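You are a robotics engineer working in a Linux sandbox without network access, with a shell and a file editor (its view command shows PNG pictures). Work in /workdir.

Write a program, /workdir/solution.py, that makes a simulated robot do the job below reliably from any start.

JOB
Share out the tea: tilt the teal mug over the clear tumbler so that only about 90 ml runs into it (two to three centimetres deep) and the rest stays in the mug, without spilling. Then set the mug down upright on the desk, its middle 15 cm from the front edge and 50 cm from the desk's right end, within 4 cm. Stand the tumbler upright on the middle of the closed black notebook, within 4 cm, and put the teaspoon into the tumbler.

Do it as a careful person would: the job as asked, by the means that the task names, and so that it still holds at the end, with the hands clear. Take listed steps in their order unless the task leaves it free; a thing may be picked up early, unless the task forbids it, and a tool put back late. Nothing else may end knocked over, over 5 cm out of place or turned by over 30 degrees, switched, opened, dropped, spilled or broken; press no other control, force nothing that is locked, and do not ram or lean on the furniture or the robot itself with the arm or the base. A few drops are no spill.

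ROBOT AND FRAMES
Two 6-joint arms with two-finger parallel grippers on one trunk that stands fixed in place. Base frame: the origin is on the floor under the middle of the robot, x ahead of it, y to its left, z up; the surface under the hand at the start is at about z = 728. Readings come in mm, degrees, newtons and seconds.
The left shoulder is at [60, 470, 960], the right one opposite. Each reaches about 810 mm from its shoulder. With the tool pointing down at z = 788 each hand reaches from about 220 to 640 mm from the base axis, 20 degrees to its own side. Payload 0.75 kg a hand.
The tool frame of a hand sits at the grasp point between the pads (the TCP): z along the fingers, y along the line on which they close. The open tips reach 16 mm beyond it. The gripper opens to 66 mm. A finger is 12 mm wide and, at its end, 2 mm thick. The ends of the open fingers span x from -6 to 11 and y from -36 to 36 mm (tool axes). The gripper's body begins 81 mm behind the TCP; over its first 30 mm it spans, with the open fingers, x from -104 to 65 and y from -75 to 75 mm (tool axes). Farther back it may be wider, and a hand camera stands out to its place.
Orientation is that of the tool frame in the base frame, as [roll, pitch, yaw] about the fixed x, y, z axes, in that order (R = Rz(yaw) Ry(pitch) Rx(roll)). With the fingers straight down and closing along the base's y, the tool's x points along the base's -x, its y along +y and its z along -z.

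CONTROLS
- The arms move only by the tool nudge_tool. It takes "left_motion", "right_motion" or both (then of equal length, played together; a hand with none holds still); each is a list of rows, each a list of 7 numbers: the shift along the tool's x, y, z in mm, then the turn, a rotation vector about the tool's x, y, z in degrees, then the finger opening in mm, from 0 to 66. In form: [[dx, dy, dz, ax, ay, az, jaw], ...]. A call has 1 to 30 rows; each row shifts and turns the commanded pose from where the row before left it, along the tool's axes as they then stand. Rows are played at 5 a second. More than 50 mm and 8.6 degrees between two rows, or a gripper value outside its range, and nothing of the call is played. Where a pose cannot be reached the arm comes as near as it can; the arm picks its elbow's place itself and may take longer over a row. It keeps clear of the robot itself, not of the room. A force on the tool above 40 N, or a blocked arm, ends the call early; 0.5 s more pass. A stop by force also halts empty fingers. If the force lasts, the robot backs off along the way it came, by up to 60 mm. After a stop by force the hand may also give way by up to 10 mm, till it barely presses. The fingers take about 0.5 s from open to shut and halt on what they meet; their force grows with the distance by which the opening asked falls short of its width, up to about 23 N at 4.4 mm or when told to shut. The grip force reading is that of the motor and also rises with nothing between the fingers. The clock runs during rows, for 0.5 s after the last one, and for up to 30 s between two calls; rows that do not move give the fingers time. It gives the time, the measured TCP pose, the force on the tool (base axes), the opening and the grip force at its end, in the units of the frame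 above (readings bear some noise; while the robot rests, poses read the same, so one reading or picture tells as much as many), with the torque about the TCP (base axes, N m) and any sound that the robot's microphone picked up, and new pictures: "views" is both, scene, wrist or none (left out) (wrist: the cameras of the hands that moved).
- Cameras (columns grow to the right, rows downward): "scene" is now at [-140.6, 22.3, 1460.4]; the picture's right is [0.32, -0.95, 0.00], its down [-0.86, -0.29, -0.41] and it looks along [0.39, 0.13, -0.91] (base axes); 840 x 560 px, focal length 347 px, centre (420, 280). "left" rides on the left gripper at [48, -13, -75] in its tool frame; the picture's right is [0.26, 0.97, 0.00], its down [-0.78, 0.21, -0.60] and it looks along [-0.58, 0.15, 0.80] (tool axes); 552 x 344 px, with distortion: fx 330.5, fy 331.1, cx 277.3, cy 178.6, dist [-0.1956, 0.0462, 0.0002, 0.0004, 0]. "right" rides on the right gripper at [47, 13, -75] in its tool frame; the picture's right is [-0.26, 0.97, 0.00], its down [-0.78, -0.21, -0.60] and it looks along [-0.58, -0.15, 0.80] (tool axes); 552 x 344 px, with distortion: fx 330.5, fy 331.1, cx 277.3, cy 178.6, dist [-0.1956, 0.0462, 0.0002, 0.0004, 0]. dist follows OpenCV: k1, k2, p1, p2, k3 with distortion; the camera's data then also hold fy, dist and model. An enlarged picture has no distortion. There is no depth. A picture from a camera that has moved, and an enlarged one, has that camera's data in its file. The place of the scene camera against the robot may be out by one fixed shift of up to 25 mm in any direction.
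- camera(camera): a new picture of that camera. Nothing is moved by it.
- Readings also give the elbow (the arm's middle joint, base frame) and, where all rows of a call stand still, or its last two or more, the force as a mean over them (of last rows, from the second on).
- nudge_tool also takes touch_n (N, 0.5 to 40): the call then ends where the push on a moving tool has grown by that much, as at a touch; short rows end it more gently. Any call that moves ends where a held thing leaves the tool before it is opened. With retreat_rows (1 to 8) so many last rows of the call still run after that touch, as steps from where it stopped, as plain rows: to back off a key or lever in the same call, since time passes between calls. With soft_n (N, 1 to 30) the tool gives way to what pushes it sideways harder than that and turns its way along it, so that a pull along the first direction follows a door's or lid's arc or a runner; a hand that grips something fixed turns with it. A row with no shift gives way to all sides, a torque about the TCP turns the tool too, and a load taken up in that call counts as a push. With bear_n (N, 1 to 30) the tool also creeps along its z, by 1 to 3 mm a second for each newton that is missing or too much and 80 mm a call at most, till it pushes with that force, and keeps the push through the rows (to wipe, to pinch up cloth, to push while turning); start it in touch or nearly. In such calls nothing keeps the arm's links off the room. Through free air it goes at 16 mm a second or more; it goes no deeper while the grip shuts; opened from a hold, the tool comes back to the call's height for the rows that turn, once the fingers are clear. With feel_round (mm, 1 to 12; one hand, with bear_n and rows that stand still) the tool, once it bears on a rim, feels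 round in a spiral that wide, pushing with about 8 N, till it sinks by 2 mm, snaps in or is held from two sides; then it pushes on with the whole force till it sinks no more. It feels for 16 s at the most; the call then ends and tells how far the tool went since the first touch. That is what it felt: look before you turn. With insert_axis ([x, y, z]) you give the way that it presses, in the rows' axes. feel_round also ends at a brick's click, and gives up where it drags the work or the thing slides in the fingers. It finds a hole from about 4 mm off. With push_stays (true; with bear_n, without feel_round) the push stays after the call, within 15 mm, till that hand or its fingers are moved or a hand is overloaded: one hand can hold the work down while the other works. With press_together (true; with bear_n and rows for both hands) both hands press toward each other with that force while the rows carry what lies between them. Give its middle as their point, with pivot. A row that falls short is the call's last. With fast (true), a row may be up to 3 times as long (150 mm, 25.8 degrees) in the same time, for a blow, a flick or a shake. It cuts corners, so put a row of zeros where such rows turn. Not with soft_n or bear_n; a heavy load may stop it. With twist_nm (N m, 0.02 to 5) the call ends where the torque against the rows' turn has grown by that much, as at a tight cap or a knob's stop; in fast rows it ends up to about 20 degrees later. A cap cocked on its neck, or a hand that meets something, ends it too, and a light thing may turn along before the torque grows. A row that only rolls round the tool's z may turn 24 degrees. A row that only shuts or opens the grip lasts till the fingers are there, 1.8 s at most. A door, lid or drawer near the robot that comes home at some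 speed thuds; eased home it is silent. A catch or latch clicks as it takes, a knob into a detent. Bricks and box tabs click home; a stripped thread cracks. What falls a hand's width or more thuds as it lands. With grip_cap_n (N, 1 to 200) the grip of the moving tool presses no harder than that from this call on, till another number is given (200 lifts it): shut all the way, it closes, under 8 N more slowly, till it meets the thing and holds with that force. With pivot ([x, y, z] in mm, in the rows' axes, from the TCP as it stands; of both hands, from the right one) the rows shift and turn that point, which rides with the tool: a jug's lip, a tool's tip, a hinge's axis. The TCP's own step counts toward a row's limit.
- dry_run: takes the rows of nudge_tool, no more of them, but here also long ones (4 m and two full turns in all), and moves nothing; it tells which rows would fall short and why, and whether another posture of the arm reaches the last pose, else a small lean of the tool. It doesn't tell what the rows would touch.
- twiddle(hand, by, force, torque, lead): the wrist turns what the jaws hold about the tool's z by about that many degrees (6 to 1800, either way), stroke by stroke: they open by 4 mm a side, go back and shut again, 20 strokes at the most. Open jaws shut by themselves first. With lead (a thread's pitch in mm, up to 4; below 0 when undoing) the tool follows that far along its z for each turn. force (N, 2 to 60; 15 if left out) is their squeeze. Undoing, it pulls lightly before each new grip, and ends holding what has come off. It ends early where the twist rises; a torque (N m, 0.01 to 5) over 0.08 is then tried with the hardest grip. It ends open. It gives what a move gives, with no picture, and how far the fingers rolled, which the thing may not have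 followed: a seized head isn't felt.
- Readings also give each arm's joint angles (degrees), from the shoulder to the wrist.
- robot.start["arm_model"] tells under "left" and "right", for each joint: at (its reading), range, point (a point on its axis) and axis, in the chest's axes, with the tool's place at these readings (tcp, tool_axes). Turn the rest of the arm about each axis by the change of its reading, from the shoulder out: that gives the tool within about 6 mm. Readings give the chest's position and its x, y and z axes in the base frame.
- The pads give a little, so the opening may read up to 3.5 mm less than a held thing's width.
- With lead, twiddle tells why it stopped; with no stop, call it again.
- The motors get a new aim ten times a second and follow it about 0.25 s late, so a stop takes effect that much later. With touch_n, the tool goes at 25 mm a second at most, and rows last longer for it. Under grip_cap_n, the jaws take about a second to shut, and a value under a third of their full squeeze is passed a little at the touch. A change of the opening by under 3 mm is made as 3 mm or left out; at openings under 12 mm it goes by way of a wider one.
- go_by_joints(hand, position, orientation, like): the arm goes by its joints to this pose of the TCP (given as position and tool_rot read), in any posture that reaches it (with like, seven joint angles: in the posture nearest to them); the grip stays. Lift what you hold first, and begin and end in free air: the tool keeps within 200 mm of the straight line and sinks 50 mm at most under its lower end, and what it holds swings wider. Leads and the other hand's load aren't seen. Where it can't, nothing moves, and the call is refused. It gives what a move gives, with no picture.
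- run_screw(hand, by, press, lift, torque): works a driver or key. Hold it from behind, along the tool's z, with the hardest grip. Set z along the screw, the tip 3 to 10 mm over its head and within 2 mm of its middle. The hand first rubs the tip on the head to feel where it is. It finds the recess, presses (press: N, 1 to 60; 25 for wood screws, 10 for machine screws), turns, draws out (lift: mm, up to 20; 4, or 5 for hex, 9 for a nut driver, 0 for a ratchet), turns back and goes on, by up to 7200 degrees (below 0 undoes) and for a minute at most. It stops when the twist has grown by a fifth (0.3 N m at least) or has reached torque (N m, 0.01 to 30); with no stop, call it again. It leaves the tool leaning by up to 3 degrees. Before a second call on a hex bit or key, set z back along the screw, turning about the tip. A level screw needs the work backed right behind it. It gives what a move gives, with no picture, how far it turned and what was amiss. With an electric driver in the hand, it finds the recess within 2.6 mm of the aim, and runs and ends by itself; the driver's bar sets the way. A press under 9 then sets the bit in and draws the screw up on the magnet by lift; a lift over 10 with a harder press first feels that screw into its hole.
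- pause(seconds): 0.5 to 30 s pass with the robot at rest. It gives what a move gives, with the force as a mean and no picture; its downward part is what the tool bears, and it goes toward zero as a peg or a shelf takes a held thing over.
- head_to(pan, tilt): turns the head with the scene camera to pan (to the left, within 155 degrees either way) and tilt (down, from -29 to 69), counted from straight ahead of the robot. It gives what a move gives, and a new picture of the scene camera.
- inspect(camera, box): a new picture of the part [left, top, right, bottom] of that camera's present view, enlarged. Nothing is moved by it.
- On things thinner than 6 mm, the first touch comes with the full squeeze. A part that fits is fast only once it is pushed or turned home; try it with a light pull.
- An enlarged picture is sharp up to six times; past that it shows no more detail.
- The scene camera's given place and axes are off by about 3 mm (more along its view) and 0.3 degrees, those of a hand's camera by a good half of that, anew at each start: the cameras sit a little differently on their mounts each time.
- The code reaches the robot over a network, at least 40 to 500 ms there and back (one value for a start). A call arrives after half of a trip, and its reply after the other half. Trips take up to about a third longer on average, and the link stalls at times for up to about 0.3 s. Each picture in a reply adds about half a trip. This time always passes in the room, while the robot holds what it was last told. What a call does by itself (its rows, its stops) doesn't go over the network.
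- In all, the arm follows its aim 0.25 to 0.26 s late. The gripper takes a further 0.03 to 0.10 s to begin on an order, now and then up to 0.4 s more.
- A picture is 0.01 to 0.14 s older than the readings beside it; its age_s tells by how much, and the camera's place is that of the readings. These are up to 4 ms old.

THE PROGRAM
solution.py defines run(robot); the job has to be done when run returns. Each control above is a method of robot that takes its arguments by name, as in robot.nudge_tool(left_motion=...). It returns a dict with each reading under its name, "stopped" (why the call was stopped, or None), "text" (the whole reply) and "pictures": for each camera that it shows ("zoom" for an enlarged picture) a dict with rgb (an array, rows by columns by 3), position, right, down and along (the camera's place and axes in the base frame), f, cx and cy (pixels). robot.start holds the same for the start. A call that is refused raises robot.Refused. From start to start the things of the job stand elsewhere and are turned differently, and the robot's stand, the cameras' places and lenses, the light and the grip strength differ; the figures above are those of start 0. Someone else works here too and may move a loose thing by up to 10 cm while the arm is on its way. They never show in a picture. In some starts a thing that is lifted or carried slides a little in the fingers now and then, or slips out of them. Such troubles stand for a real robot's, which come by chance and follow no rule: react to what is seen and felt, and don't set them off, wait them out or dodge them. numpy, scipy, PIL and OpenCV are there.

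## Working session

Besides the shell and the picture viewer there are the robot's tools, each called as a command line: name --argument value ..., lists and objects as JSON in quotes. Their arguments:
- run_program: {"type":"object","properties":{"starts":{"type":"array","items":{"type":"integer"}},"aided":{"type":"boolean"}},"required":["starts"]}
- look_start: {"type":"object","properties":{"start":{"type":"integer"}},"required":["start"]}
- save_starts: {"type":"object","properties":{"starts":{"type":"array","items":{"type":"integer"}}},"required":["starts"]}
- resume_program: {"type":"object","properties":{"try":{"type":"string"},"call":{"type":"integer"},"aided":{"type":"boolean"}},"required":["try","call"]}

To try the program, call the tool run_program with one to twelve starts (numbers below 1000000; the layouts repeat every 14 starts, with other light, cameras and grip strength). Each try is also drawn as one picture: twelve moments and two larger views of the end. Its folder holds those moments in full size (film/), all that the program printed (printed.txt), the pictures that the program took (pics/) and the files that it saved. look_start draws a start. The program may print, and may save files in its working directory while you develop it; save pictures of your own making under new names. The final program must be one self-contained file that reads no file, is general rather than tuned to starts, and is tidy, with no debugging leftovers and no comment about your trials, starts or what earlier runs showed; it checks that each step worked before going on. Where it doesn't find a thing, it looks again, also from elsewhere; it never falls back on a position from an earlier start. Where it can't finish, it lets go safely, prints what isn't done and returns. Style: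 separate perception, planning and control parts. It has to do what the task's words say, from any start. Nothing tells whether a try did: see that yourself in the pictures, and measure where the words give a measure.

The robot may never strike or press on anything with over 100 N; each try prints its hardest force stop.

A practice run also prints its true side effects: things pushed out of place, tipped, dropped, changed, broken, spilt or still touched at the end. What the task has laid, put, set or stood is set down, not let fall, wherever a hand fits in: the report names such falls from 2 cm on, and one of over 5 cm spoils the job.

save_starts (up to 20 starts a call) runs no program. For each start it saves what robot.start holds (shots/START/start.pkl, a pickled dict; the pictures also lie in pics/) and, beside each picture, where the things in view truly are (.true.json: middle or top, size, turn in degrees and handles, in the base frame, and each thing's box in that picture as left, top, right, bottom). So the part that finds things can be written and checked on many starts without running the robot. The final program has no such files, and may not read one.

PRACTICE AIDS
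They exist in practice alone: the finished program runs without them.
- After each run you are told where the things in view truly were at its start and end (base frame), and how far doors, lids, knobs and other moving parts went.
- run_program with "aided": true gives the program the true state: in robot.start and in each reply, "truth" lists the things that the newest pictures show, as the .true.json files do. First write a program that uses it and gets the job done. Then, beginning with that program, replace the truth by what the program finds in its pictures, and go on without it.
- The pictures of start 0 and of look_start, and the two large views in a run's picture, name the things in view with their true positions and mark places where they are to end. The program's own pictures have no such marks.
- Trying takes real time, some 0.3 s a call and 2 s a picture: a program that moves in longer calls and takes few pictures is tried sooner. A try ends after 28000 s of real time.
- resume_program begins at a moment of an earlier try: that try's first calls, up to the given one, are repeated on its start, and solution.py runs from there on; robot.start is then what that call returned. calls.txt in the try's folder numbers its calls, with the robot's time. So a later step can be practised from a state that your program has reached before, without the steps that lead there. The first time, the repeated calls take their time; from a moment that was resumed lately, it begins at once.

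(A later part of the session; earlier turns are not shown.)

run_program --starts '[14,15,16,17,19,21]' --aided true

```text
start 14: the program ran to its end; ended at 362 s after 177 calls; force stops 0; side effects: none; picture: runs/021_start14/film.png
truly, at the start (base frame, mm): mug middle [378.0, -285.0, 775.0], turned -93.0 degrees; tumbler middle [289.0, -140.0, 774.0], turned -37.0 degrees; desk front top [335.0, -100.0, 728.0], turned -90.0 degrees; notebook middle [371.0, 76.0, 734.0], turned 149.0 degrees; teaspoon middle [320.0, 323.0, 735.0], turned -180.0 degrees; menu key middle [531.0, 50.0, 736.0], slid to -0.0 (shut 0.0, open 2.0); right ctrl key middle [531.0, 27.0, 736.0], slid to -0.0 (shut 0.0, open 2.0); altgr key middle [530.0, 74.0, 736.0], slid to -0.0 (shut 0.0, open 2.0); left key middle [532.0, 1.0, 736.0], slid to -0.0 (shut 0.0, open 2.0); down key middle [532.0, -16.0, 736.0], slid to -0.0 (shut 0.0, open 2.0); slash key middle [549.0, 64.0, 738.0], slid to -0.0 (shut 0.0, open 2.0); right shift key middle [550.0, 36.0, 738.0], slid to -0.0 (shut 0.0, open 2.0); right key middle [533.0, -34.0, 736.0], slid to -0.0 (shut 0.0, open 2.0); point key middle [549.0, 82.0, 738.0], slid to -0.0 (shut 0.0, open 2.0); comma key middle [549.0, 100.0, 738.0], slid to -0.0 (shut 0.0, open 2.0); space bar middle [529.0, 143.0, 736.0], slid to -0.0 (shut 0.0, open 2.0)
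truly, at the end (base frame, mm): mug middle [346.0, -270.0, 775.0], turned -168.0 degrees; tumbler middle [368.0, 79.0, 787.0], turned 142.0 degrees; desk front top [335.0, -100.0, 728.0], turned -90.0 degrees; notebook middle [371.0, 76.0, 734.0], turned 149.0 degrees; teaspoon middle [359.0, 70.0, 808.0], turned 41.0 degrees; microfibre cloth middle [379.0, 694.0, 731.0], its own corners [[213.0, 864.0, 731.0], [211.0, 540.0, 732.0], [534.0, 532.0, 731.0], [536.0, 855.0, 733.0]], 100% lying open; condenser microphone middle [550.0, -530.0, 738.0], turned 87.0 degrees; headphone volume knob middle [668.0, -490.0, 849.0], turned to 0.0 degrees (shut 0.0, open 270.0); main volume knob middle [673.0, -461.0, 842.0], turned to 45.0 degrees (shut 0.0, open 270.0); wireless mouse middle [595.0, -338.0, 752.0], turned -104.0 degrees; mouse pad middle [580.0, -346.0, 729.0], turned -98.0 degrees; right mouse button middle [620.0, -360.0, 762.0], slid to -0.0 (shut 0.0, open 1.0); headphone plug middle [678.0, -492.0, 822.0], turned -100.0 degrees; monitor mix knob middle [686.0, -392.0, 848.0], turned to 135.0 degrees (shut 0.0, open 270.0)
truly, parts that move: menu key slides from 0 (shut) to 2 (open) mm: -0 at the start, -0 to -0 on the way, -0 at the end; right ctrl key slides from 0 (shut) to 2 (open) mm: -0 at the start, -0 to -0 on the way, -0 at the end; altgr key slides from 0 (shut) to 2 (open) mm: -0 at the start, -0 to -0 on the way, -0 at the end; left key slides from 0 (shut) to 2 (open) mm: -0 at the start, -0 to -0 on the way, -0 at the end; down key slides from 0 (shut) to 2 (open) mm: -0 at the start, -0 to -0 on the way, -0 at the end; slash key slides from 0 (shut) to 2 (open) mm: -0 at the start, -0 to -0 on the way, -0 at the end; right shift key slides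 from 0 (shut) to 2 (open) mm: -0 at the start, -0 to -0 on the way, -0 at the end; right key slides from 0 (shut) to 2 (open) mm: -0 at the start, -0 to -0 on the way, -0 at the end
The tumbler holds 94 ml.
The job is done.

start 15: the program ran to its end; ended at 263 s after 144 calls; force stops 0; side effects: tumbler was let fall 4 cm into its place; picture: runs/021_start15/film.png
truly, at the start (base frame, mm): mug middle [431.0, -298.0, 775.0], turned 80.0 degrees; tumbler middle [395.0, -136.0, 774.0], turned 73.0 degrees; desk front top [385.0, -150.0, 728.0], turned -90.0 degrees; notebook middle [344.0, 60.0, 734.0], turned -81.0 degrees; teaspoon middle [392.0, 299.0, 735.0], turned -111.0 degrees; altgr key middle [580.0, 23.0, 736.0], slid to -0.0 (shut 0.0, open 2.0); menu key middle [581.0, 0.0, 736.0], slid to -0.0 (shut 0.0, open 2.0); right ctrl key middle [581.0, -23.0, 736.0], slid to -0.0 (shut 0.0, open 2.0); space bar middle [579.0, 93.0, 736.0], slid to -0.0 (shut 0.0, open 2.0); left key middle [582.0, -49.0, 736.0], slid to -0.0 (shut 0.0, open 2.0); point key middle [599.0, 32.0, 738.0], slid to -0.0 (shut 0.0, open 2.0); comma key middle [599.0, 49.0, 738.0], slid to -0.0 (shut 0.0, open 2.0); slash key middle [599.0, 14.0, 738.0], slid to -0.0 (shut 0.0, open 2.0); m key middle [598.0, 67.0, 738.0], slid to -0.0 (shut 0.0, open 2.0); down key middle [582.0, -66.0, 736.0], slid to -0.0 (shut 0.0, open 2.0); right shift key middle [600.0, -14.0, 738.0], slid to -0.0 (shut 0.0, open 2.0)
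truly, at the end (base frame, mm): mug middle [395.0, -326.0, 775.0], turned -162.0 degrees; tumbler middle [356.0, 53.0, 787.0], turned -164.0 degrees; desk front top [385.0, -150.0, 728.0], turned -90.0 degrees; notebook middle [344.0, 60.0, 734.0], turned -81.0 degrees; teaspoon middle [347.0, 44.0, 808.0], turned 44.0 degrees; microfibre cloth middle [429.0, 644.0, 731.0], its own corners [[264.0, 814.0, 731.0], [261.0, 490.0, 732.0], [585.0, 482.0, 731.0], [587.0, 805.0, 733.0]], 100% lying open
truly, parts that move: altgr key slides from 0 (shut) to 2 (open) mm: -0 at the start, -0 to -0 on the way, -0 at the end; menu key slides from 0 (shut) to 2 (open) mm: -0 at the start, -0 to -0 on the way, -0 at the end; right ctrl key slides from 0 (shut) to 2 (open) mm: -0 at the start, -0 to -0 on the way, -0 at the end; space bar slides from 0 (shut) to 2 (open) mm: -0 at the start, -0 to -0 on the way, -0 at the end; left key slides from 0 (shut) to 2 (open) mm: -0 at the start, -0 to -0 on the way, -0 at the end; point key slides from 0 (shut) to 2 (open) mm: -0 at the start, -0 to -0 on the way, -0 at the end; comma key slides from 0 (shut) to 2 (open) mm: -0 at the start, -0 to -0 on the way, -0 at the end; slash key slides from 0 (shut) to 2 (open) mm: -0 at the start, -0 to -0 on the way, -0 at the end
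The tumbler holds 58 ml.
The tumbler holds 92 ml.
The job is done.

start 16: the program ran to its end; ended at 239 s after 140 calls; force stops 0; side effects: none; picture: runs/021_start16/film.png
truly, at the start (base frame, mm): mug middle [302.0, -214.0, 775.0], turned 112.0 degrees; tumbler middle [307.0, -40.0, 774.0], turned 133.0 degrees; desk front top [335.0, -100.0, 728.0], turned -90.0 degrees; notebook middle [383.0, 137.0, 734.0], turned -100.0 degrees; teaspoon middle [364.0, 315.0, 735.0], turned 103.0 degrees; space bar middle [529.0, 143.0, 736.0], slid to -0.0 (shut 0.0, open 2.0); alt key middle [528.0, 213.0, 736.0], slid to -0.0 (shut 0.0, open 2.0); opt key middle [527.0, 235.0, 736.0], slid to -0.0 (shut 0.0, open 2.0); v key middle [547.0, 170.0, 738.0], slid to -0.0 (shut 0.0, open 2.0); b key middle [547.0, 152.0, 738.0], slid to -0.0 (shut 0.0, open 2.0); c key middle [547.0, 187.0, 738.0], slid to -0.0 (shut 0.0, open 2.0); n key middle [548.0, 135.0, 738.0], slid to -0.0 (shut 0.0, open 2.0); altgr key middle [530.0, 73.0, 736.0], slid to -0.0 (shut 0.0, open 2.0); x key middle [546.0, 205.0, 738.0], slid to -0.0 (shut 0.0, open 2.0); m key middle [548.0, 117.0, 738.0], slid to -0.0 (shut 0.0, open 2.0); ctrl key middle [527.0, 258.0, 736.0], slid to -0.0 (shut 0.0, open 2.0)
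truly, at the end (base frame, mm): mug middle [349.0, -270.0, 775.0], turned -153.0 degrees; tumbler middle [378.0, 136.0, 787.0], turned 135.0 degrees; desk front top [335.0, -100.0, 728.0], turned -90.0 degrees; notebook middle [383.0, 137.0, 734.0], turned -100.0 degrees; teaspoon middle [371.0, 125.0, 808.0], turned 52.0 degrees; microfibre cloth middle [379.0, 694.0, 731.0], its own corners [[214.0, 864.0, 731.0], [212.0, 540.0, 732.0], [535.0, 532.0, 731.0], [537.0, 855.0, 733.0]], 100% lying open; condenser microphone middle [550.0, -530.0, 738.0], turned 87.0 degrees; headphone volume knob middle [668.0, -490.0, 849.0], turned to 0.0 degrees (shut 0.0, open 270.0); main volume knob middle [673.0, -461.0, 842.0], turned to 45.0 degrees (shut 0.0, open 270.0); wireless mouse middle [595.0, -338.0, 752.0], turned -104.0 degrees; mouse pad middle [580.0, -346.0, 729.0], turned -98.0 degrees; headphone plug middle [678.0, -492.0, 822.0], turned -100.0 degrees; right mouse button middle [619.0, -360.0, 762.0], slid to -0.0 (shut 0.0, open 1.0); monitor mix knob middle [686.0, -392.0, 848.0], turned to 135.0 degrees (shut 0.0, open 270.0)
truly, parts that move: space bar slides from 0 (shut) to 2 (open) mm: -0 at the start, -0 to -0 on the way, -0 at the end; alt key slides from 0 (shut) to 2 (open) mm: -0 at the start, -0 to -0 on the way, -0 at the end; opt key slides from 0 (shut) to 2 (open) mm: -0 at the start, -0 to -0 on the way, -0 at the end; v key slides from 0 (shut) to 2 (open) mm: -0 at the start, -0 to -0 on the way, -0 at the end; b key slides from 0 (shut) to 2 (open) mm: -0 at the start, -0 to -0 on the way, -0 at the end; c key slides from 0 (shut) to 2 (open) mm: -0 at the start, -0 to -0 on the way, -0 at the end; n key slides from 0 (shut) to 2 (open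) mm: -0 at the start, -0 to -0 on the way, -0 at the end; altgr key slides from 0 (shut) to 2 (open) mm: -0 at the start, -0 to -0 on the way, -0 at the end
The tumbler holds 92 ml.
The job is done.

start 17: the program ran to its end; ended at 377 s after 178 calls; force stops 0; side effects: none; picture: runs/021_start17/film.png
truly, at the start (base frame, mm): mug middle [407.0, -176.0, 775.0], turned 176.0 degrees; tumbler middle [445.0, -37.0, 774.0], turned 7.0 degrees; desk front top [385.0, -100.0, 728.0], turned -90.0 degrees; notebook middle [378.0, 135.0, 734.0], turned 93.0 degrees; teaspoon middle [452.0, 296.0, 735.0], turned -56.0 degrees; space bar middle [579.0, 143.0, 736.0], slid to -0.0 (shut 0.0, open 2.0); altgr key middle [580.0, 74.0, 736.0], slid to -0.0 (shut 0.0, open 2.0); menu key middle [581.0, 50.0, 736.0], slid to -0.0 (shut 0.0, open 2.0); alt key middle [578.0, 213.0, 736.0], slid to -0.0 (shut 0.0, open 2.0); m key middle [598.0, 117.0, 738.0], slid to -0.0 (shut 0.0, open 2.0); n key middle [598.0, 135.0, 738.0], slid to -0.0 (shut 0.0, open 2.0); comma key middle [599.0, 100.0, 738.0], slid to -0.0 (shut 0.0, open 2.0); b key middle [597.0, 152.0, 738.0], slid to -0.0 (shut 0.0, open 2.0); right ctrl key middle [581.0, 27.0, 736.0], slid to -0.0 (shut 0.0, open 2.0); point key middle [599.0, 82.0, 738.0], slid to -0.0 (shut 0.0, open 2.0); v key middle [597.0, 170.0, 738.0], slid to -0.0 (shut 0.0, open 2.0)
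truly, at the end (base frame, mm): mug middle [415.0, -268.0, 775.0], turned 39.0 degrees; tumbler middle [376.0, 135.0, 787.0], turned 40.0 degrees; desk front top [385.0, -100.0, 728.0], turned -90.0 degrees; notebook middle [378.0, 135.0, 734.0], turned 93.0 degrees; teaspoon middle [367.0, 125.0, 808.0], turned 52.0 degrees; microfibre cloth middle [429.0, 694.0, 731.0], its own corners [[263.0, 864.0, 731.0], [261.0, 540.0, 732.0], [584.0, 532.0, 731.0], [586.0, 855.0, 733.0]], 100% lying open; condenser microphone middle [600.0, -530.0, 738.0], turned 87.0 degrees
truly, parts that move: space bar slides from 0 (shut) to 2 (open) mm: -0 at the start, -0 to -0 on the way, -0 at the end; altgr key slides from 0 (shut) to 2 (open) mm: -0 at the start, -0 to -0 on the way, -0 at the end; menu key slides from 0 (shut) to 2 (open) mm: -0 at the start, -0 to -0 on the way, -0 at the end; alt key slides from 0 (shut) to 2 (open) mm: -0 at the start, -0 to -0 on the way, -0 at the end; m key slides from 0 (shut) to 2 (open) mm: -0 at the start, -0 to -0 on the way, -0 at the end; n key slides from 0 (shut) to 2 (open) mm: -0 at the start, -0 to -0 on the way, -0 at the end; comma key slides from 0 (shut) to 2 (open) mm: -0 at the start, -0 to -0 on the way, -0 at the end; b key slides from 0 (shut) to 2 (open) mm: -0 at the start, -0 to -0 on the way, -0 at the end
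The tumbler holds 94 ml.
The job is done.

start 19: the program ran to its end; ended at 361 s after 191 calls; force stops 0; side effects: none; picture: runs/021_start19/film.png
truly, at the start (base frame, mm): mug middle [446.0, -212.0, 775.0], turned 86.0 degrees; tumbler middle [338.0, -93.0, 774.0], turned -162.0 degrees; desk front top [385.0, -100.0, 728.0], turned -90.0 degrees; notebook middle [360.0, 96.0, 734.0], turned -82.0 degrees; teaspoon middle [289.0, 328.0, 735.0], turned -66.0 degrees; altgr key middle [580.0, 73.0, 736.0], slid to -0.0 (shut 0.0, open 2.0); menu key middle [581.0, 50.0, 736.0], slid to -0.0 (shut 0.0, open 2.0); space bar middle [579.0, 143.0, 736.0], slid to -0.0 (shut 0.0, open 2.0); right ctrl key middle [581.0, 27.0, 736.0], slid to -0.0 (shut 0.0, open 2.0); left key middle [582.0, 1.0, 736.0], slid to -0.0 (shut 0.0, open 2.0); point key middle [599.0, 82.0, 738.0], slid to -0.0 (shut 0.0, open 2.0); comma key middle [599.0, 99.0, 738.0], slid to -0.0 (shut 0.0, open 2.0); slash key middle [599.0, 64.0, 738.0], slid to -0.0 (shut 0.0, open 2.0); m key middle [598.0, 117.0, 738.0], slid to -0.0 (shut 0.0, open 2.0); n key middle [598.0, 135.0, 738.0], slid to -0.0 (shut 0.0, open 2.0); down key middle [582.0, -16.0, 736.0], slid to -0.0 (shut 0.0, open 2.0)
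truly, at the end (base frame, mm): mug middle [394.0, -274.0, 775.0], turned -147.0 degrees; tumbler middle [367.0, 96.0, 787.0], turned -104.0 degrees; desk front top [385.0, -100.0, 728.0], turned -90.0 degrees; notebook middle [360.0, 96.0, 734.0], turned -82.0 degrees; teaspoon middle [358.0, 87.0, 809.0], turned 44.0 degrees; microfibre cloth middle [429.0, 694.0, 731.0], its own corners [[264.0, 864.0, 731.0], [262.0, 540.0, 732.0], [585.0, 532.0, 731.0], [587.0, 855.0, 733.0]], 100% lying open; condenser microphone middle [600.0, -530.0, 738.0], turned 87.0 degrees
truly, parts that move: altgr key slides from 0 (shut) to 2 (open) mm: -0 at the start, -0 to -0 on the way, -0 at the end; menu key slides from 0 (shut) to 2 (open) mm: -0 at the start, -0 to -0 on the way, -0 at the end; space bar slides from 0 (shut) to 2 (open) mm: -0 at the start, -0 to -0 on the way, -0 at the end; right ctrl key slides from 0 (shut) to 2 (open) mm: -0 at the start, -0 to -0 on the way, -0 at the end; left key slides from 0 (shut) to 2 (open) mm: -0 at the start, -0 to -0 on the way, -0 at the end; point key slides from 0 (shut) to 2 (open) mm: -0 at the start, -0 to -0 on the way, -0 at the end; comma key slides from 0 (shut) to 2 (open) mm: -0 at the start, -0 to -0 on the way, -0 at the end; slash key slides from 0 (shut) to 2 (open) mm: -0 at the start, -0 to -0 on the way, -0 at the end
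The tumbler holds 87 ml.
While putting the teaspoon into the tumbler: the teaspoon is not where it was.
The job is done.

start 21: the program ran to its end; ended at 444 s after 282 calls; force stops 0; side effects: glass is still touched; picture: runs/021_start21/film.png
truly, at the start (base frame, mm): mug middle [301.0, -261.0, 775.0], turned 163.0 degrees; tumbler middle [352.0, -41.0, 774.0], turned -109.0 degrees; desk front top [285.0, -100.0, 728.0], turned -90.0 degrees; notebook middle [269.0, 124.0, 734.0], turned -86.0 degrees; teaspoon middle [351.0, 269.0, 735.0], turned -7.0 degrees; monitor power button middle [621.0, -215.0, 868.0], slid to -0.0 (shut 0.0, open 2.0); memory card middle [446.0, -168.0, 729.0], turned -78.0 degrees; enter key middle [484.0, -109.0, 736.0], slid to -0.0 (shut 0.0, open 2.0); keypad point key middle [484.0, -92.0, 736.0], slid to -0.0 (shut 0.0, open 2.0); keypad equals key middle [503.0, -109.0, 738.0], slid to -0.0 (shut 0.0, open 2.0); space bar middle [479.0, 143.0, 736.0], slid to -0.0 (shut 0.0, open 2.0); monitor screen middle [659.0, 80.0, 1051.0], turned to -0.0 degrees (shut 0.0, open 12.0); altgr key middle [480.0, 74.0, 736.0], slid to -0.0 (shut 0.0, open 2.0); keypad three key middle [503.0, -91.0, 738.0], slid to -0.0 (shut 0.0, open 2.0); usb stick middle [529.0, -172.0, 732.0], turned -105.0 degrees; menu key middle [481.0, 50.0, 736.0], slid to -0.0 (shut 0.0, open 2.0)
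truly, at the end (base frame, mm): mug middle [297.0, -273.0, 775.0], turned -158.0 degrees; tumbler middle [274.0, 110.0, 969.0], turned 162.0 degrees; desk front top [285.0, -100.0, 728.0], turned -90.0 degrees; notebook middle [269.0, 124.0, 734.0], turned -86.0 degrees; teaspoon middle [351.0, 269.0, 735.0], turned -7.0 degrees; space bar middle [479.0, 143.0, 736.0], slid to -0.0 (shut 0.0, open 2.0); altgr key middle [480.0, 74.0, 736.0], slid to -0.0 (shut 0.0, open 2.0); menu key middle [481.0, 50.0, 736.0], slid to -0.0 (shut 0.0, open 2.0); m key middle [498.0, 117.0, 738.0], slid to -0.0 (shut 0.0, open 2.0); comma key middle [499.0, 100.0, 738.0], slid to -0.0 (shut 0.0, open 2.0); right ctrl key middle [481.0, 27.0, 736.0], slid to -0.0 (shut 0.0, open 2.0); point key middle [499.0, 82.0, 738.0], slid to -0.0 (shut 0.0, open 2.0); slash key middle [499.0, 64.0, 738.0], slid to -0.0 (shut 0.0, open 2.0); alt key middle [478.0, 213.0, 736.0], slid to -0.0 (shut 0.0, open 2.0); right shift key middle [500.0, 36.0, 738.0], slid to -0.0 (shut 0.0, open 2.0); left key middle [482.0, 1.0, 736.0], slid to -0.0 (shut 0.0, open 2.0)
truly, parts that move: monitor power button slides from 0 (shut) to 2 (open) mm: -0 at the start, -0 to -0 on the way, -0 at the end; enter key slides from 0 (shut) to 2 (open) mm: -0 at the start, -0 to -0 on the way, -0 at the end; keypad point key slides from 0 (shut) to 2 (open) mm: -0 at the start, -0 to -0 on the way, -0 at the end; keypad equals key slides from 0 (shut) to 2 (open) mm: -0 at the start, -0 to -0 on the way, -0 at the end; space bar slides from 0 (shut) to 2 (open) mm: -0 at the start, -0 to -0 on the way, -0 at the end; monitor screen turns from 0 (shut) to 12 (open) degrees: -0 at the start, -0 to -0 on the way, -0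 at the end; altgr key slides from 0 (shut) to 2 (open) mm: -0 at the start, -0 to -0 on the way, -0 at the end; keypad three key slides from 0 (shut) to 2 (open) mm: -0 at the start, -0 to -0 on the way, -0 at the end
The tumbler holds 93 ml.
While standing the tumbler on the notebook: the notebook is not to be found.
While standing the tumbler on the notebook: the notebook is not to be found.
While standing the tumbler on the notebook: the notebook is not to be found.
While standing the tumbler on the notebook: there is no way back.
While standing the tumbler on the notebook: there is no way back.
While standing the tumbler on the notebook: there is no way back.
While standing the tumbler on the notebook: there is no way back.
While standing the tumbler on the notebook: there is no way back.
While standing the tumbler on the notebook: there is no way back.
While standing the tumbler on the notebook: there is no way back.
While standing the tumbler on the notebook: there is no way back.
While standing the tumbler on the notebook: there is no way back.
While standing the tumbler on the notebook: there is no way back.
While standing the tumbler on the notebook: there is no way back.
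While standing the tumbler on the notebook: there is no way back.
While standing the tumbler on the notebook: there is no way back.
While standing the tumbler on the notebook: there is no way back.
Not done: standing the tumbler on the notebook, putting the teaspoon into the tumbler
```

```bash
cd /workdir/runs; sed -n '/^move_tumbler/,/^put_spoon/p' 021_start15/log.txt | cut -c1-200; echo ------; sed -n '/^move_tumbler/,$p' 021_start21/log.txt | cut -c1-200 | grep -v "n=2 " | head -120
```

```text
move_tumbler [85] mug[395.0, -326.0, 775.0]/-162.0/0 tum[395.0, -136.0, 774.0]/73.0/0 not[344.0, 60.0, 734.0]/-81.0/0 tea[392.0, 299.0, 735.0]/-111.0/0
take_vessel [85] mug[395.0, -326.0, 775.0]/-162.0/0 tum[395.0, -136.0, 774.0]/73.0/0 not[344.0, 60.0, 734.0]/-81.0/0 tea[392.0, 299.0, 735.0]/-111.0/0
  choose tumbler 8 right face 150 lean 18
  [86] r n=19 at [ 355.2 -120.   869.1] err [-4.1  1.4 -6.3] w=39.8 t=151
  [87] find_rim: rim[ 391.  -138.7  819.5] tilt 4.5@-178 hNone q=0.87 pic=87
  [88] r n=5 at [ 356.1 -125.9  841.9] err [-0.   0.3 -1.6] w=39.8 t=153
  [89] find_rim: rim[ 391.8 -139.2  820. ] tilt 6.5@-169 hNone q=0.86 pic=89
  [90] r n=6 at [ 357.4 -126.2  813.9] err [0.4 0.4 1.9] w=39.8 t=155
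  [91] find_rim: rim[ 392.7 -139.5  820.6] tilt 5.6@-165 hNone q=0.92 pic=91
  [92] r n=5 at [ 358.1 -128.1  792.3] err [ 0.2 -1.1  0. ] w=39.8 t=156
  [93] r n=3 at [ 358.8 -128.1  791.8] err [ 1.  -0.2  0.3] w=7.7 t=158
  [94] r n=13 at [ 357.8 -130.4  854. ] err [-1.  -2.3 -6.8] w=5.9 t=161
  grip [ 36.4   6.6 -28.3] [ -0.   17.7 -54.5] drift [-1.4 -5.6  1.9]
  [95] r n=20 at [339.7 -69.5 855.5] err [-2.9 -0.7 -0.9] w=5.9 t=166
  [96] r n=20 at [357.8  29.7 865. ] err [0.3 3.3 5.6] w=5.9 t=170
  grip [ 36.4   6.6 -28.3] [ -0.   17.7 -54.5] drift [-1.4 -5.6  1.9]
  [97] find_notebook: [341.4  57.3 741. ] yaw 8 q=0.39 m=0.57 pic=97
stand [97] mug[395.0, -326.0, 775.0]/-162.0/0 tum[347.0, 66.0, 844.0]/-164.0/10 not[344.0, 60.0, 734.0]/-81.0/0 tea[392.0, 299.0, 735.0]/-111.0/0
  [98] r n=4 at [354.9  16.9 844.8] err [-1.2 -3.9 -6.5] w=5.9 t=172
  [99] r n=3 at [357.9  18.8 850.3] err [ 1.8 -2.  -1. ] w=5.9 t=174
  [100] r n=2 at [357.7  21.1 851.1] err [-0.4  2.   4.5] w=5.9 t=174
  [101] r n=2 at [357.3  20.3 847.6] err [-0.8  1.2  4. ] w=5.9 t=176
  [102] r n=2 at [356.8  19.8 845.6] err [-1.3  0.7  5. ] w=5.9 t=176
  [103] r n=2 at [356.6  19.5 844.4] err [-1.5  0.4  6.8] w=5.9 t=178
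  [104] r n=2 at [356.2  20.2 844.2] err [-0.4  0.2  0. ] w=5.9 t=178
  [105] r n=3 at [356.6  22.  851. ] err [-0.   2.   6.8] w=39.8 t=180
  [106] r n=10 at [355.5  22.  939.9] err [-1.1 -0.   3.9] w=39.8 t=182
recover [106] mug[395.0, -326.0, 775.0]/-162.0/0 tum[356.0, 53.0, 787.0]/-164.0/0 not[344.0, 60.0, 734.0]/-81.0/0 tea[392.0, 299.0, 735.0]/-111.0/0
  [107] r n=26 at [ 403.7 -232.8 1036.9] err [-2.  -1.   6.6] w=39.8 t=188
  [108] r n=26 at [ 292.7 -421.6 1051.4] err [ 0.1 -1.   2.3] w=39.8 t=194
  [110] find_mug: rim[ 411.7 -318.   824. ] tilt 0.0@0 h-159 q=0.91 pic=110
  [111] find_tumbler_on: rim[356.3  53.5 831.7] tilt 0.0@0 hNone q=0.75 pic=111
  [112] find_notebook: [341.4  59.8 741. ] yaw 9 q=0.67 m=0.83 pic=112
put_spoon [112] mug[395.0, -326.0, 775.0]/-162.0/0 tum[356.0, 53.0, 787.0]/-164.0/0 not[344.0, 60.0, 734.0]/-81.0/0 tea[392.0, 299.0, 735.0]/-111.0/0
------
move_tumbler [68] mug[297.0, -273.0, 775.0]/-158.0/0 tum[352.0, -41.0, 774.0]/-109.0/0 not[269.0, 124.0, 734.0]/-86.0/0 tea[351.0, 269.0, 735.0]/-7.0/0
take_vessel [68] mug[297.0, -273.0, 775.0]/-158.0/0 tum[352.0, -41.0, 774.0]/-109.0/0 not[269.0, 124.0, 734.0]/-86.0/0 tea[351.0, 269.0, 735.0]/-7.0/0
  choose tumbler 10 left face 75 lean 10
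  [69] l n=20 at [ 408.3  405.6 1060.8] err [ 1.4 -1.5 -3.6] w=40.0 t=125
  [70] l n=20 at [ 451.9  202.4 1017.9] err [-1.7 -3.5  3.3] w=40.0 t=130
  [71] l n=20 at [365.5  -8.1 874.2] err [ 0.9  0.2 -0.8] w=40.0 t=135
  [72] find_rim: rim[351.9 -40.2 810.8] tilt 4.6@63 hNone q=0.81 pic=72
  [73] l n=7 at [362.5  -6.  836.4] err [-1.9 -0.1  1.6] w=40.0 t=137
  [74] find_rim: rim[349.1 -42.  812.2] tilt 2.4@87 hNone q=0.84 pic=74
  [75] l n=6 at [362.4  -6.3 803.2] err [ 0.9  1.4 -1. ] w=40.0 t=139
  [76] find_rim: rim[347.  -43.3 813.6] tilt 1.1@159 hNone q=0.83 pic=76
  [77] l n=4 at [358.6  -6.4 783.9] err [-0.8  2.6 -1. ] w=40.0 t=141
  [78] l n=3 at [359.4  -8.6 784.4] err [ 0.1 -2.3  1. ] w=4.9 t=143
  [79] l n=13 at [356.2  -8.3 845.7] err [-3.2  0.3 -7.7] w=4.9 t=146
  grip [ 36.4  -3.1 -28.7] [  0.  -10.  -56.4] drift [-5.1 -0.7 -5.1]
  [80] l n=15 at [284.3 155.5 865.8] err [0.5 0.2 6.8] w=4.9 t=150
  grip [ 36.4  -3.1 -28.7] [  0.  -10.  -56.4] drift [-5.1 -0.7 -5.1]
  [81] find_notebook: None q=0.40 m=0.42 pic=81
  [82] find_notebook: None q=0.62 m=0.39 pic=82
  [83] find_notebook: None q=0.37 m=0.38 pic=83
  [84] find_notebook: None q=0.33 m=0.35 pic=84
  [85] find_notebook: None q=0.31 m=0.29 pic=85
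MISHAP in move_tumbler the notebook is not to be found
recover [85] mug[297.0, -273.0, 775.0]/-158.0/0 tum[275.0, 123.0, 856.0]/-110.0/2 not[269.0, 124.0, 734.0]/-86.0/0 tea[351.0, 269.0, 735.0]/-7.0/0
put_back [85] mug[297.0, -273.0, 775.0]/-158.0/0 tum[275.0, 123.0, 856.0]/-110.0/2 not[269.0, 124.0, 734.0]/-86.0/0 tea[351.0, 269.0, 735.0]/-7.0/0
  grip [ 36.4  -3.1 -28.7] [  0.  -10.  -56.4] drift [-5.1 -0.7 -5.1]
  [86] l n=5 at [284.  155.3 895.9] err [-0.3 -0.2  0.1] w=4.9 t=154
  [87] l n=15 at [365.   -7.9 898.1] err [ 0.4  0.4 -1.9] w=4.9 t=157
  grip [ 36.4  -3.1 -28.7] [  0.  -10.  -56.4] drift [-5.1 -0.7 -5.1]
stand [87] mug[297.0, -273.0, 775.0]/-158.0/0 tum[354.0, -40.0, 888.0]/-112.0/1 not[269.0, 124.0, 734.0]/-86.0/0 tea[351.0, 269.0, 735.0]/-7.0/0
  [88] l n=12 at [359.8  -7.9 831.6] err [0.4 1.1 0.7] w=4.9 t=160
  [108] l n=3 at [357.7 -11.5 784.9] err [-0.9 -0.5  0.6] w=40.0 t=182
  [109] l n=10 at [358.4 -12.5 869.8] err [ 0.7 -1.  -0.1] w=40.0 t=185
  [110] l n=6 at [357.  -12.  918.4] err [-1.4  0.5  0.4] w=40.0 t=187
  [111] l n=20 at [ 447.2  201.4 1002.1] err [-2.6  0.   4.3] w=40.0 t=192
  [112] l n=20 at [ 410.5  402.9 1046. ] err [-2.1  1.4  2.7] w=40.0 t=196
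  [113] l n=20 at [ 292.5  521.5 1049.2] err [-0.1  2.1  0.1] w=40.0 t=201
  [115] find_mug: rim[ 313.9 -266.6  824. ] tilt 0.0@0 h-156 q=0.88 pic=115
  [116] find_tumbler: rim[349.5 -45.4 818.7] tilt 0.0@0 hNone q=0.73 pic=116
  [117] find_notebook: [271.3 120.7 741. ] yaw 4 q=0.68 m=0.65 pic=117
move_tumbler [117] mug[297.0, -273.0, 775.0]/-158.0/0 tum[349.0, -44.0, 774.0]/-111.0/0 not[269.0, 124.0, 734.0]/-86.0/0 tea[351.0, 269.0, 735.0]/-7.0/0
take_vessel [117] mug[297.0, -273.0, 775.0]/-158.0/0 tum[349.0, -44.0, 774.0]/-111.0/0 not[269.0, 124.0, 734.0]/-86.0/0 tea[351.0, 269.0, 735.0]/-7.0/0
  choose tumbler 10 left face 75 lean 10
  [118] l n=20 at [ 408.3  403.8 1062.4] err [-1.  -2.  -2.8] w=40.0 t=208
  [119] l n=20 at [ 453.2  201.2 1016.3] err [-0.5 -1.7  1.3] w=40.0 t=212
  [120] l n=20 at [360.8 -11.3 874.8] err [-1.1 -0.3 -0.2] w=40.0 t=217
  [121] find_rim: rim[349.8 -42.9 811. ] tilt 5.0@66 hNone q=0.77 pic=121
  [122] l n=7 at [362.3  -7.8 834.6] err [ 0.1  0.8 -0.4] w=40.0 t=220
  [123] find_rim: rim[346.2 -44.7 812.1] tilt 2.2@88 hNone q=0.85 pic=123
  [124] l n=6 at [358.  -10.5 805.3] err [-0.6 -0.1  1.2] w=40.0 t=222
  [125] find_rim: rim[344.4 -46.2 813.2] tilt 1.0@112 hNone q=0.83 pic=125
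  [126] l n=5 at [355.7 -11.7 785.2] err [-1.2  0.1  0.7] w=40.0 t=224
  [127] l n=3 at [355.1 -11.7 784. ] err [-0.8 -0.1 -0. ] w=4.2 t=225
  [128] l n=13 at [352.7  -9.8 843.4] err [-2.4  1.9 -9.6] w=4.0 t=228
  grip [ 36.4  -3.1 -28.7] [  0.  -10.  -56.4] drift [-5.1 -0.8 -5.5]
  [129] l n=15 at [284.5 153.9 865.7] err [ 0.7 -1.1  6.7] w=4.0 t=232
  grip [ 36.4  -3.1 -28.7] [  0.  -10.  -56.4] drift [-5.1 -0.8 -5.5]
  [130] find_notebook: None q=0.27 m=0.44 pic=130
  [131] find_notebook: None q=0.60 m=0.40 pic=131
  [132] find_notebook: None q=0.32 m=0.40 pic=132
  [133] find_notebook: None q=0.33 m=0.35 pic=133
  [134] find_notebook: None q=0.25 m=0.30 pic=134
MISHAP in move_tumbler the notebook is not to be found
recover [134] mug[297.0, -273.0, 775.0]/-158.0/0 tum[276.0, 121.0, 856.0]/-113.0/4 not[269.0, 124.0, 734.0]/-86.0/0 tea[351.0, 269.0, 735.0]/-7.0/0
put_back [134] mug[297.0, -273.0, 775.0]/-158.0/0 tum[276.0, 121.0, 856.0]/-113.0/4 not[269.0, 124.0, 734.0]/-86.0/0 tea[351.0, 269.0, 735.0]/-7.0/0
  grip [ 36.4  -3.1 -28.7] [  0.  -10.  -56.4] drift [-5.1 -0.8 -5.5]
  [135] l n=5 at [284.8 154.2 895.7] err [0.3 0.3 0. ] w=4.0 t=236
  [136] l n=15 at [361.3  -8.1 896.4] err [-0.6  2.9 -3.6] w=4.0 t=240
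  grip [ 36.4  -3.1 -28.7] [  0.  -10.  -56.4] drift [-5.1 -0.8 -5.5]
stand [136] mug[297.0, -273.0, 775.0]/-158.0/0 tum[352.0, -41.0, 887.0]/-115.0/3 not[269.0, 124.0, 734.0]/-86.0/0 tea[351.0, 269.0, 735.0]/-7.0/0
  [137] l n=11 at [358.5 -12.  830.7] err [ 1.6 -0.2  0.2] w=3.9 t=243
  [156] l n=3 at [357.3 -13.8 785. ] err [ 0.1 -0.6 -0.1] w=39.9 t=264
  [157] l n=10 at [356.  -12.8 872.2] err [-1.3  1.   2.2] w=39.9 t=267
  [158] l n=6 at [355.6 -11.8 918.5] err [-0.4  1.   0.5] w=39.9 t=268
  [159] l n=20 at [ 446.6  200.  1002.4] err [-2.9 -1.   4. ] w=39.9 t=273
  [160] l n=20 at [ 411.6  403.1 1047.1] err [-1.   1.7  3.2] w=39.9 t=278
  [161] l n=20 at [ 291.8  522.  1049.7] err [-0.8  2.6  0.6] w=39.9 t=282
  [163] find_mug: rim[ 313.9 -266.6  824. ] tilt 0.0@0 h-156 q=0.88 pic=163
  [164] find_tumbler: rim[351.6 -47.6 818.7] tilt 0.0@0 hNone q=0.72 pic=164
  [165] find_notebook: [271.4 121.2 741. ] yaw 4 q=0.76 m=0.65 pic=165
move_tumbler [165] mug[297.0, -273.0, 775.0]/-158.0/0 tum[351.0, -46.0, 774.0]/-113.0/0 not[269.0, 124.0, 734.0]/-86.0/0 tea[351.0, 269.0, 735.0]/-7.0/0
take_vessel [165] mug[297.0, -273.0, 775.0]/-158.0/0 tum[351.0, -46.0, 774.0]/-113.0/0 not[269.0, 124.0, 734.0]/-86.0/0 tea[351.0, 269.0, 735.0]/-7.0/0
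  choose tumbler 10 left face 75 lean 18
  [166] l n=20 at [ 411.   405.8 1058.2] err [-0.2 -4.  -3.2] w=39.9 t=290
  [167] l n=20 at [ 456.4  201.4 1013.6] err [-2.1 -3.6  2.5] w=39.9 t=294
  [168] l n=20 at [367.6 -13.9 872.9] err [ 0.3  0.2 -2.7] w=39.9 t=299
  [169] find_rim: rim[351.5 -46.4 811.4] tilt 6.1@73 hNone q=0.72 pic=169
  [170] l n=7 at [366.2 -13.5 836.1] err [-1.  -0.5  0.7] w=39.9 t=302
  [171] find_rim: rim[348.2 -47.9 812.1] tilt 4.6@80 hNone q=0.88 pic=171
  [172] l n=6 at [364.4 -13.5 804.6] err [0.5 1.  0.5] w=39.9 t=304
  [173] find_rim: rim[346.2 -49.7 813.4] tilt 1.5@111 hNone q=0.89 pic=173
  [174] l n=4 at [361.9 -15.  785.5] err [0.1 1.3 0.2] w=39.9 t=306
  [175] l n=3 at [362.1 -15.7 785.7] err [-0.3 -0.8  0.3] w=7.5 t=307
  [176] l n=13 at [359.1 -13.7 842.5] err [ -3.    2.  -12.2] w=5.9 t=310
  [177] l n=4 at [360.7 -17.  856.6] err [-1.4 -1.3  1.9] w=5.9 t=312
  grip [ 36.4  -6.5 -28.1] [  0.  -17.7 -54.5] drift [-5.4 -2.2 -5.3]
  [178] l n=26 at [288.1  22.9 862.6] err [1.  0.4 5.1] w=5.9 t=318
  [179] l n=26 at [280.3  31.2 855.5] err [ 0.2  0.7 -3. ] w=5.9 t=324
  [180] l n=26 at [305.3 105.9 864.4] err [0.5 0.4 4.8] w=5.9 t=330
  grip [ 36.4  -6.5 -28.1] [  0.  -17.7 -54.5] drift [-5.4 -2.2 -5.3]
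  [181] find_notebook: None q=0.19 m=0.41 pic=181
  [182] find_notebook: None q=0.48 m=0.30 pic=182
  [183] find_notebook: None q=0.17 m=0.34 pic=183
  [184] find_notebook: None q=0.30 m=0.35 pic=184
  [185] find_notebook: None q=0.15 m=0.29 pic=185
MISHAP in move_tumbler the notebook is not to be found
recover [185] mug[297.0, -273.0, 775.0]/-158.0/0 tum[273.0, 111.0, 857.0]/162.0/12 not[269.0, 124.0, 734.0]/-86.0/0 tea[351.0, 269.0, 735.0]/-7.0/0
put_back [185] mug[297.0, -273.0, 775.0]/-158.0/0 tum[273.0, 111.0, 857.0]/162.0/12 not[269.0, 124.0, 734.0]/-86.0/0 tea[351.0, 269.0, 735.0]/-7.0/0
  grip [ 36.4  -6.5 -28.1] [  0.  -17.7 -54.5] drift [-5.4 -2.2 -5.3]
  [186] l n=5 at [306.2 106.3 895.7] err [0.9 0.4 0.2] w=5.9 t=334
MISHAP in put_back there is no way back
MISHAP in recover there is no way back
recover [186] mug[297.0, -273.0, 775.0]/-158.0/0 tum[273.0, 111.0, 888.0]/162.0/12 not[269.0, 124.0, 734.0]/-86.0/0 tea[351.0, 269.0, 735.0]/-7.0/0
put_back [186] mug[297.0, -273.0, 775.0]/-158.0/0 tum[273.0, 111.0, 888.0]/162.0/12 not[269.0, 124.0, 734.0]/-86.0/0 tea[351.0, 269.0, 735.0]/-7.0/0
  grip [ 36.4  -6.5 -28.1] [  0.  -17.7 -54.5] drift [-5.4 -2.2 -5.3]
  [187] l n=5 at [305.1 106.8 925.7] err [-1.1  0.5  0. ] w=5.9 t=335
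MISHAP in put_back there is no way back
MISHAP in recover there is no way back
recover [187] mug[297.0, -273.0, 775.0]/-158.0/0 tum[271.0, 111.0, 919.0]/162.0/12 not[269.0, 124.0, 734.0]/-86.0/0 tea[351.0, 269.0, 735.0]/-7.0/0
put_back [187] mug[297.0, -273.0, 775.0]/-158.0/0 tum[271.0, 111.0, 919.0]/162.0/12 not[269.0, 124.0, 734.0]/-86.0/0 tea[351.0, 269.0, 735.0]/-7.0/0
```

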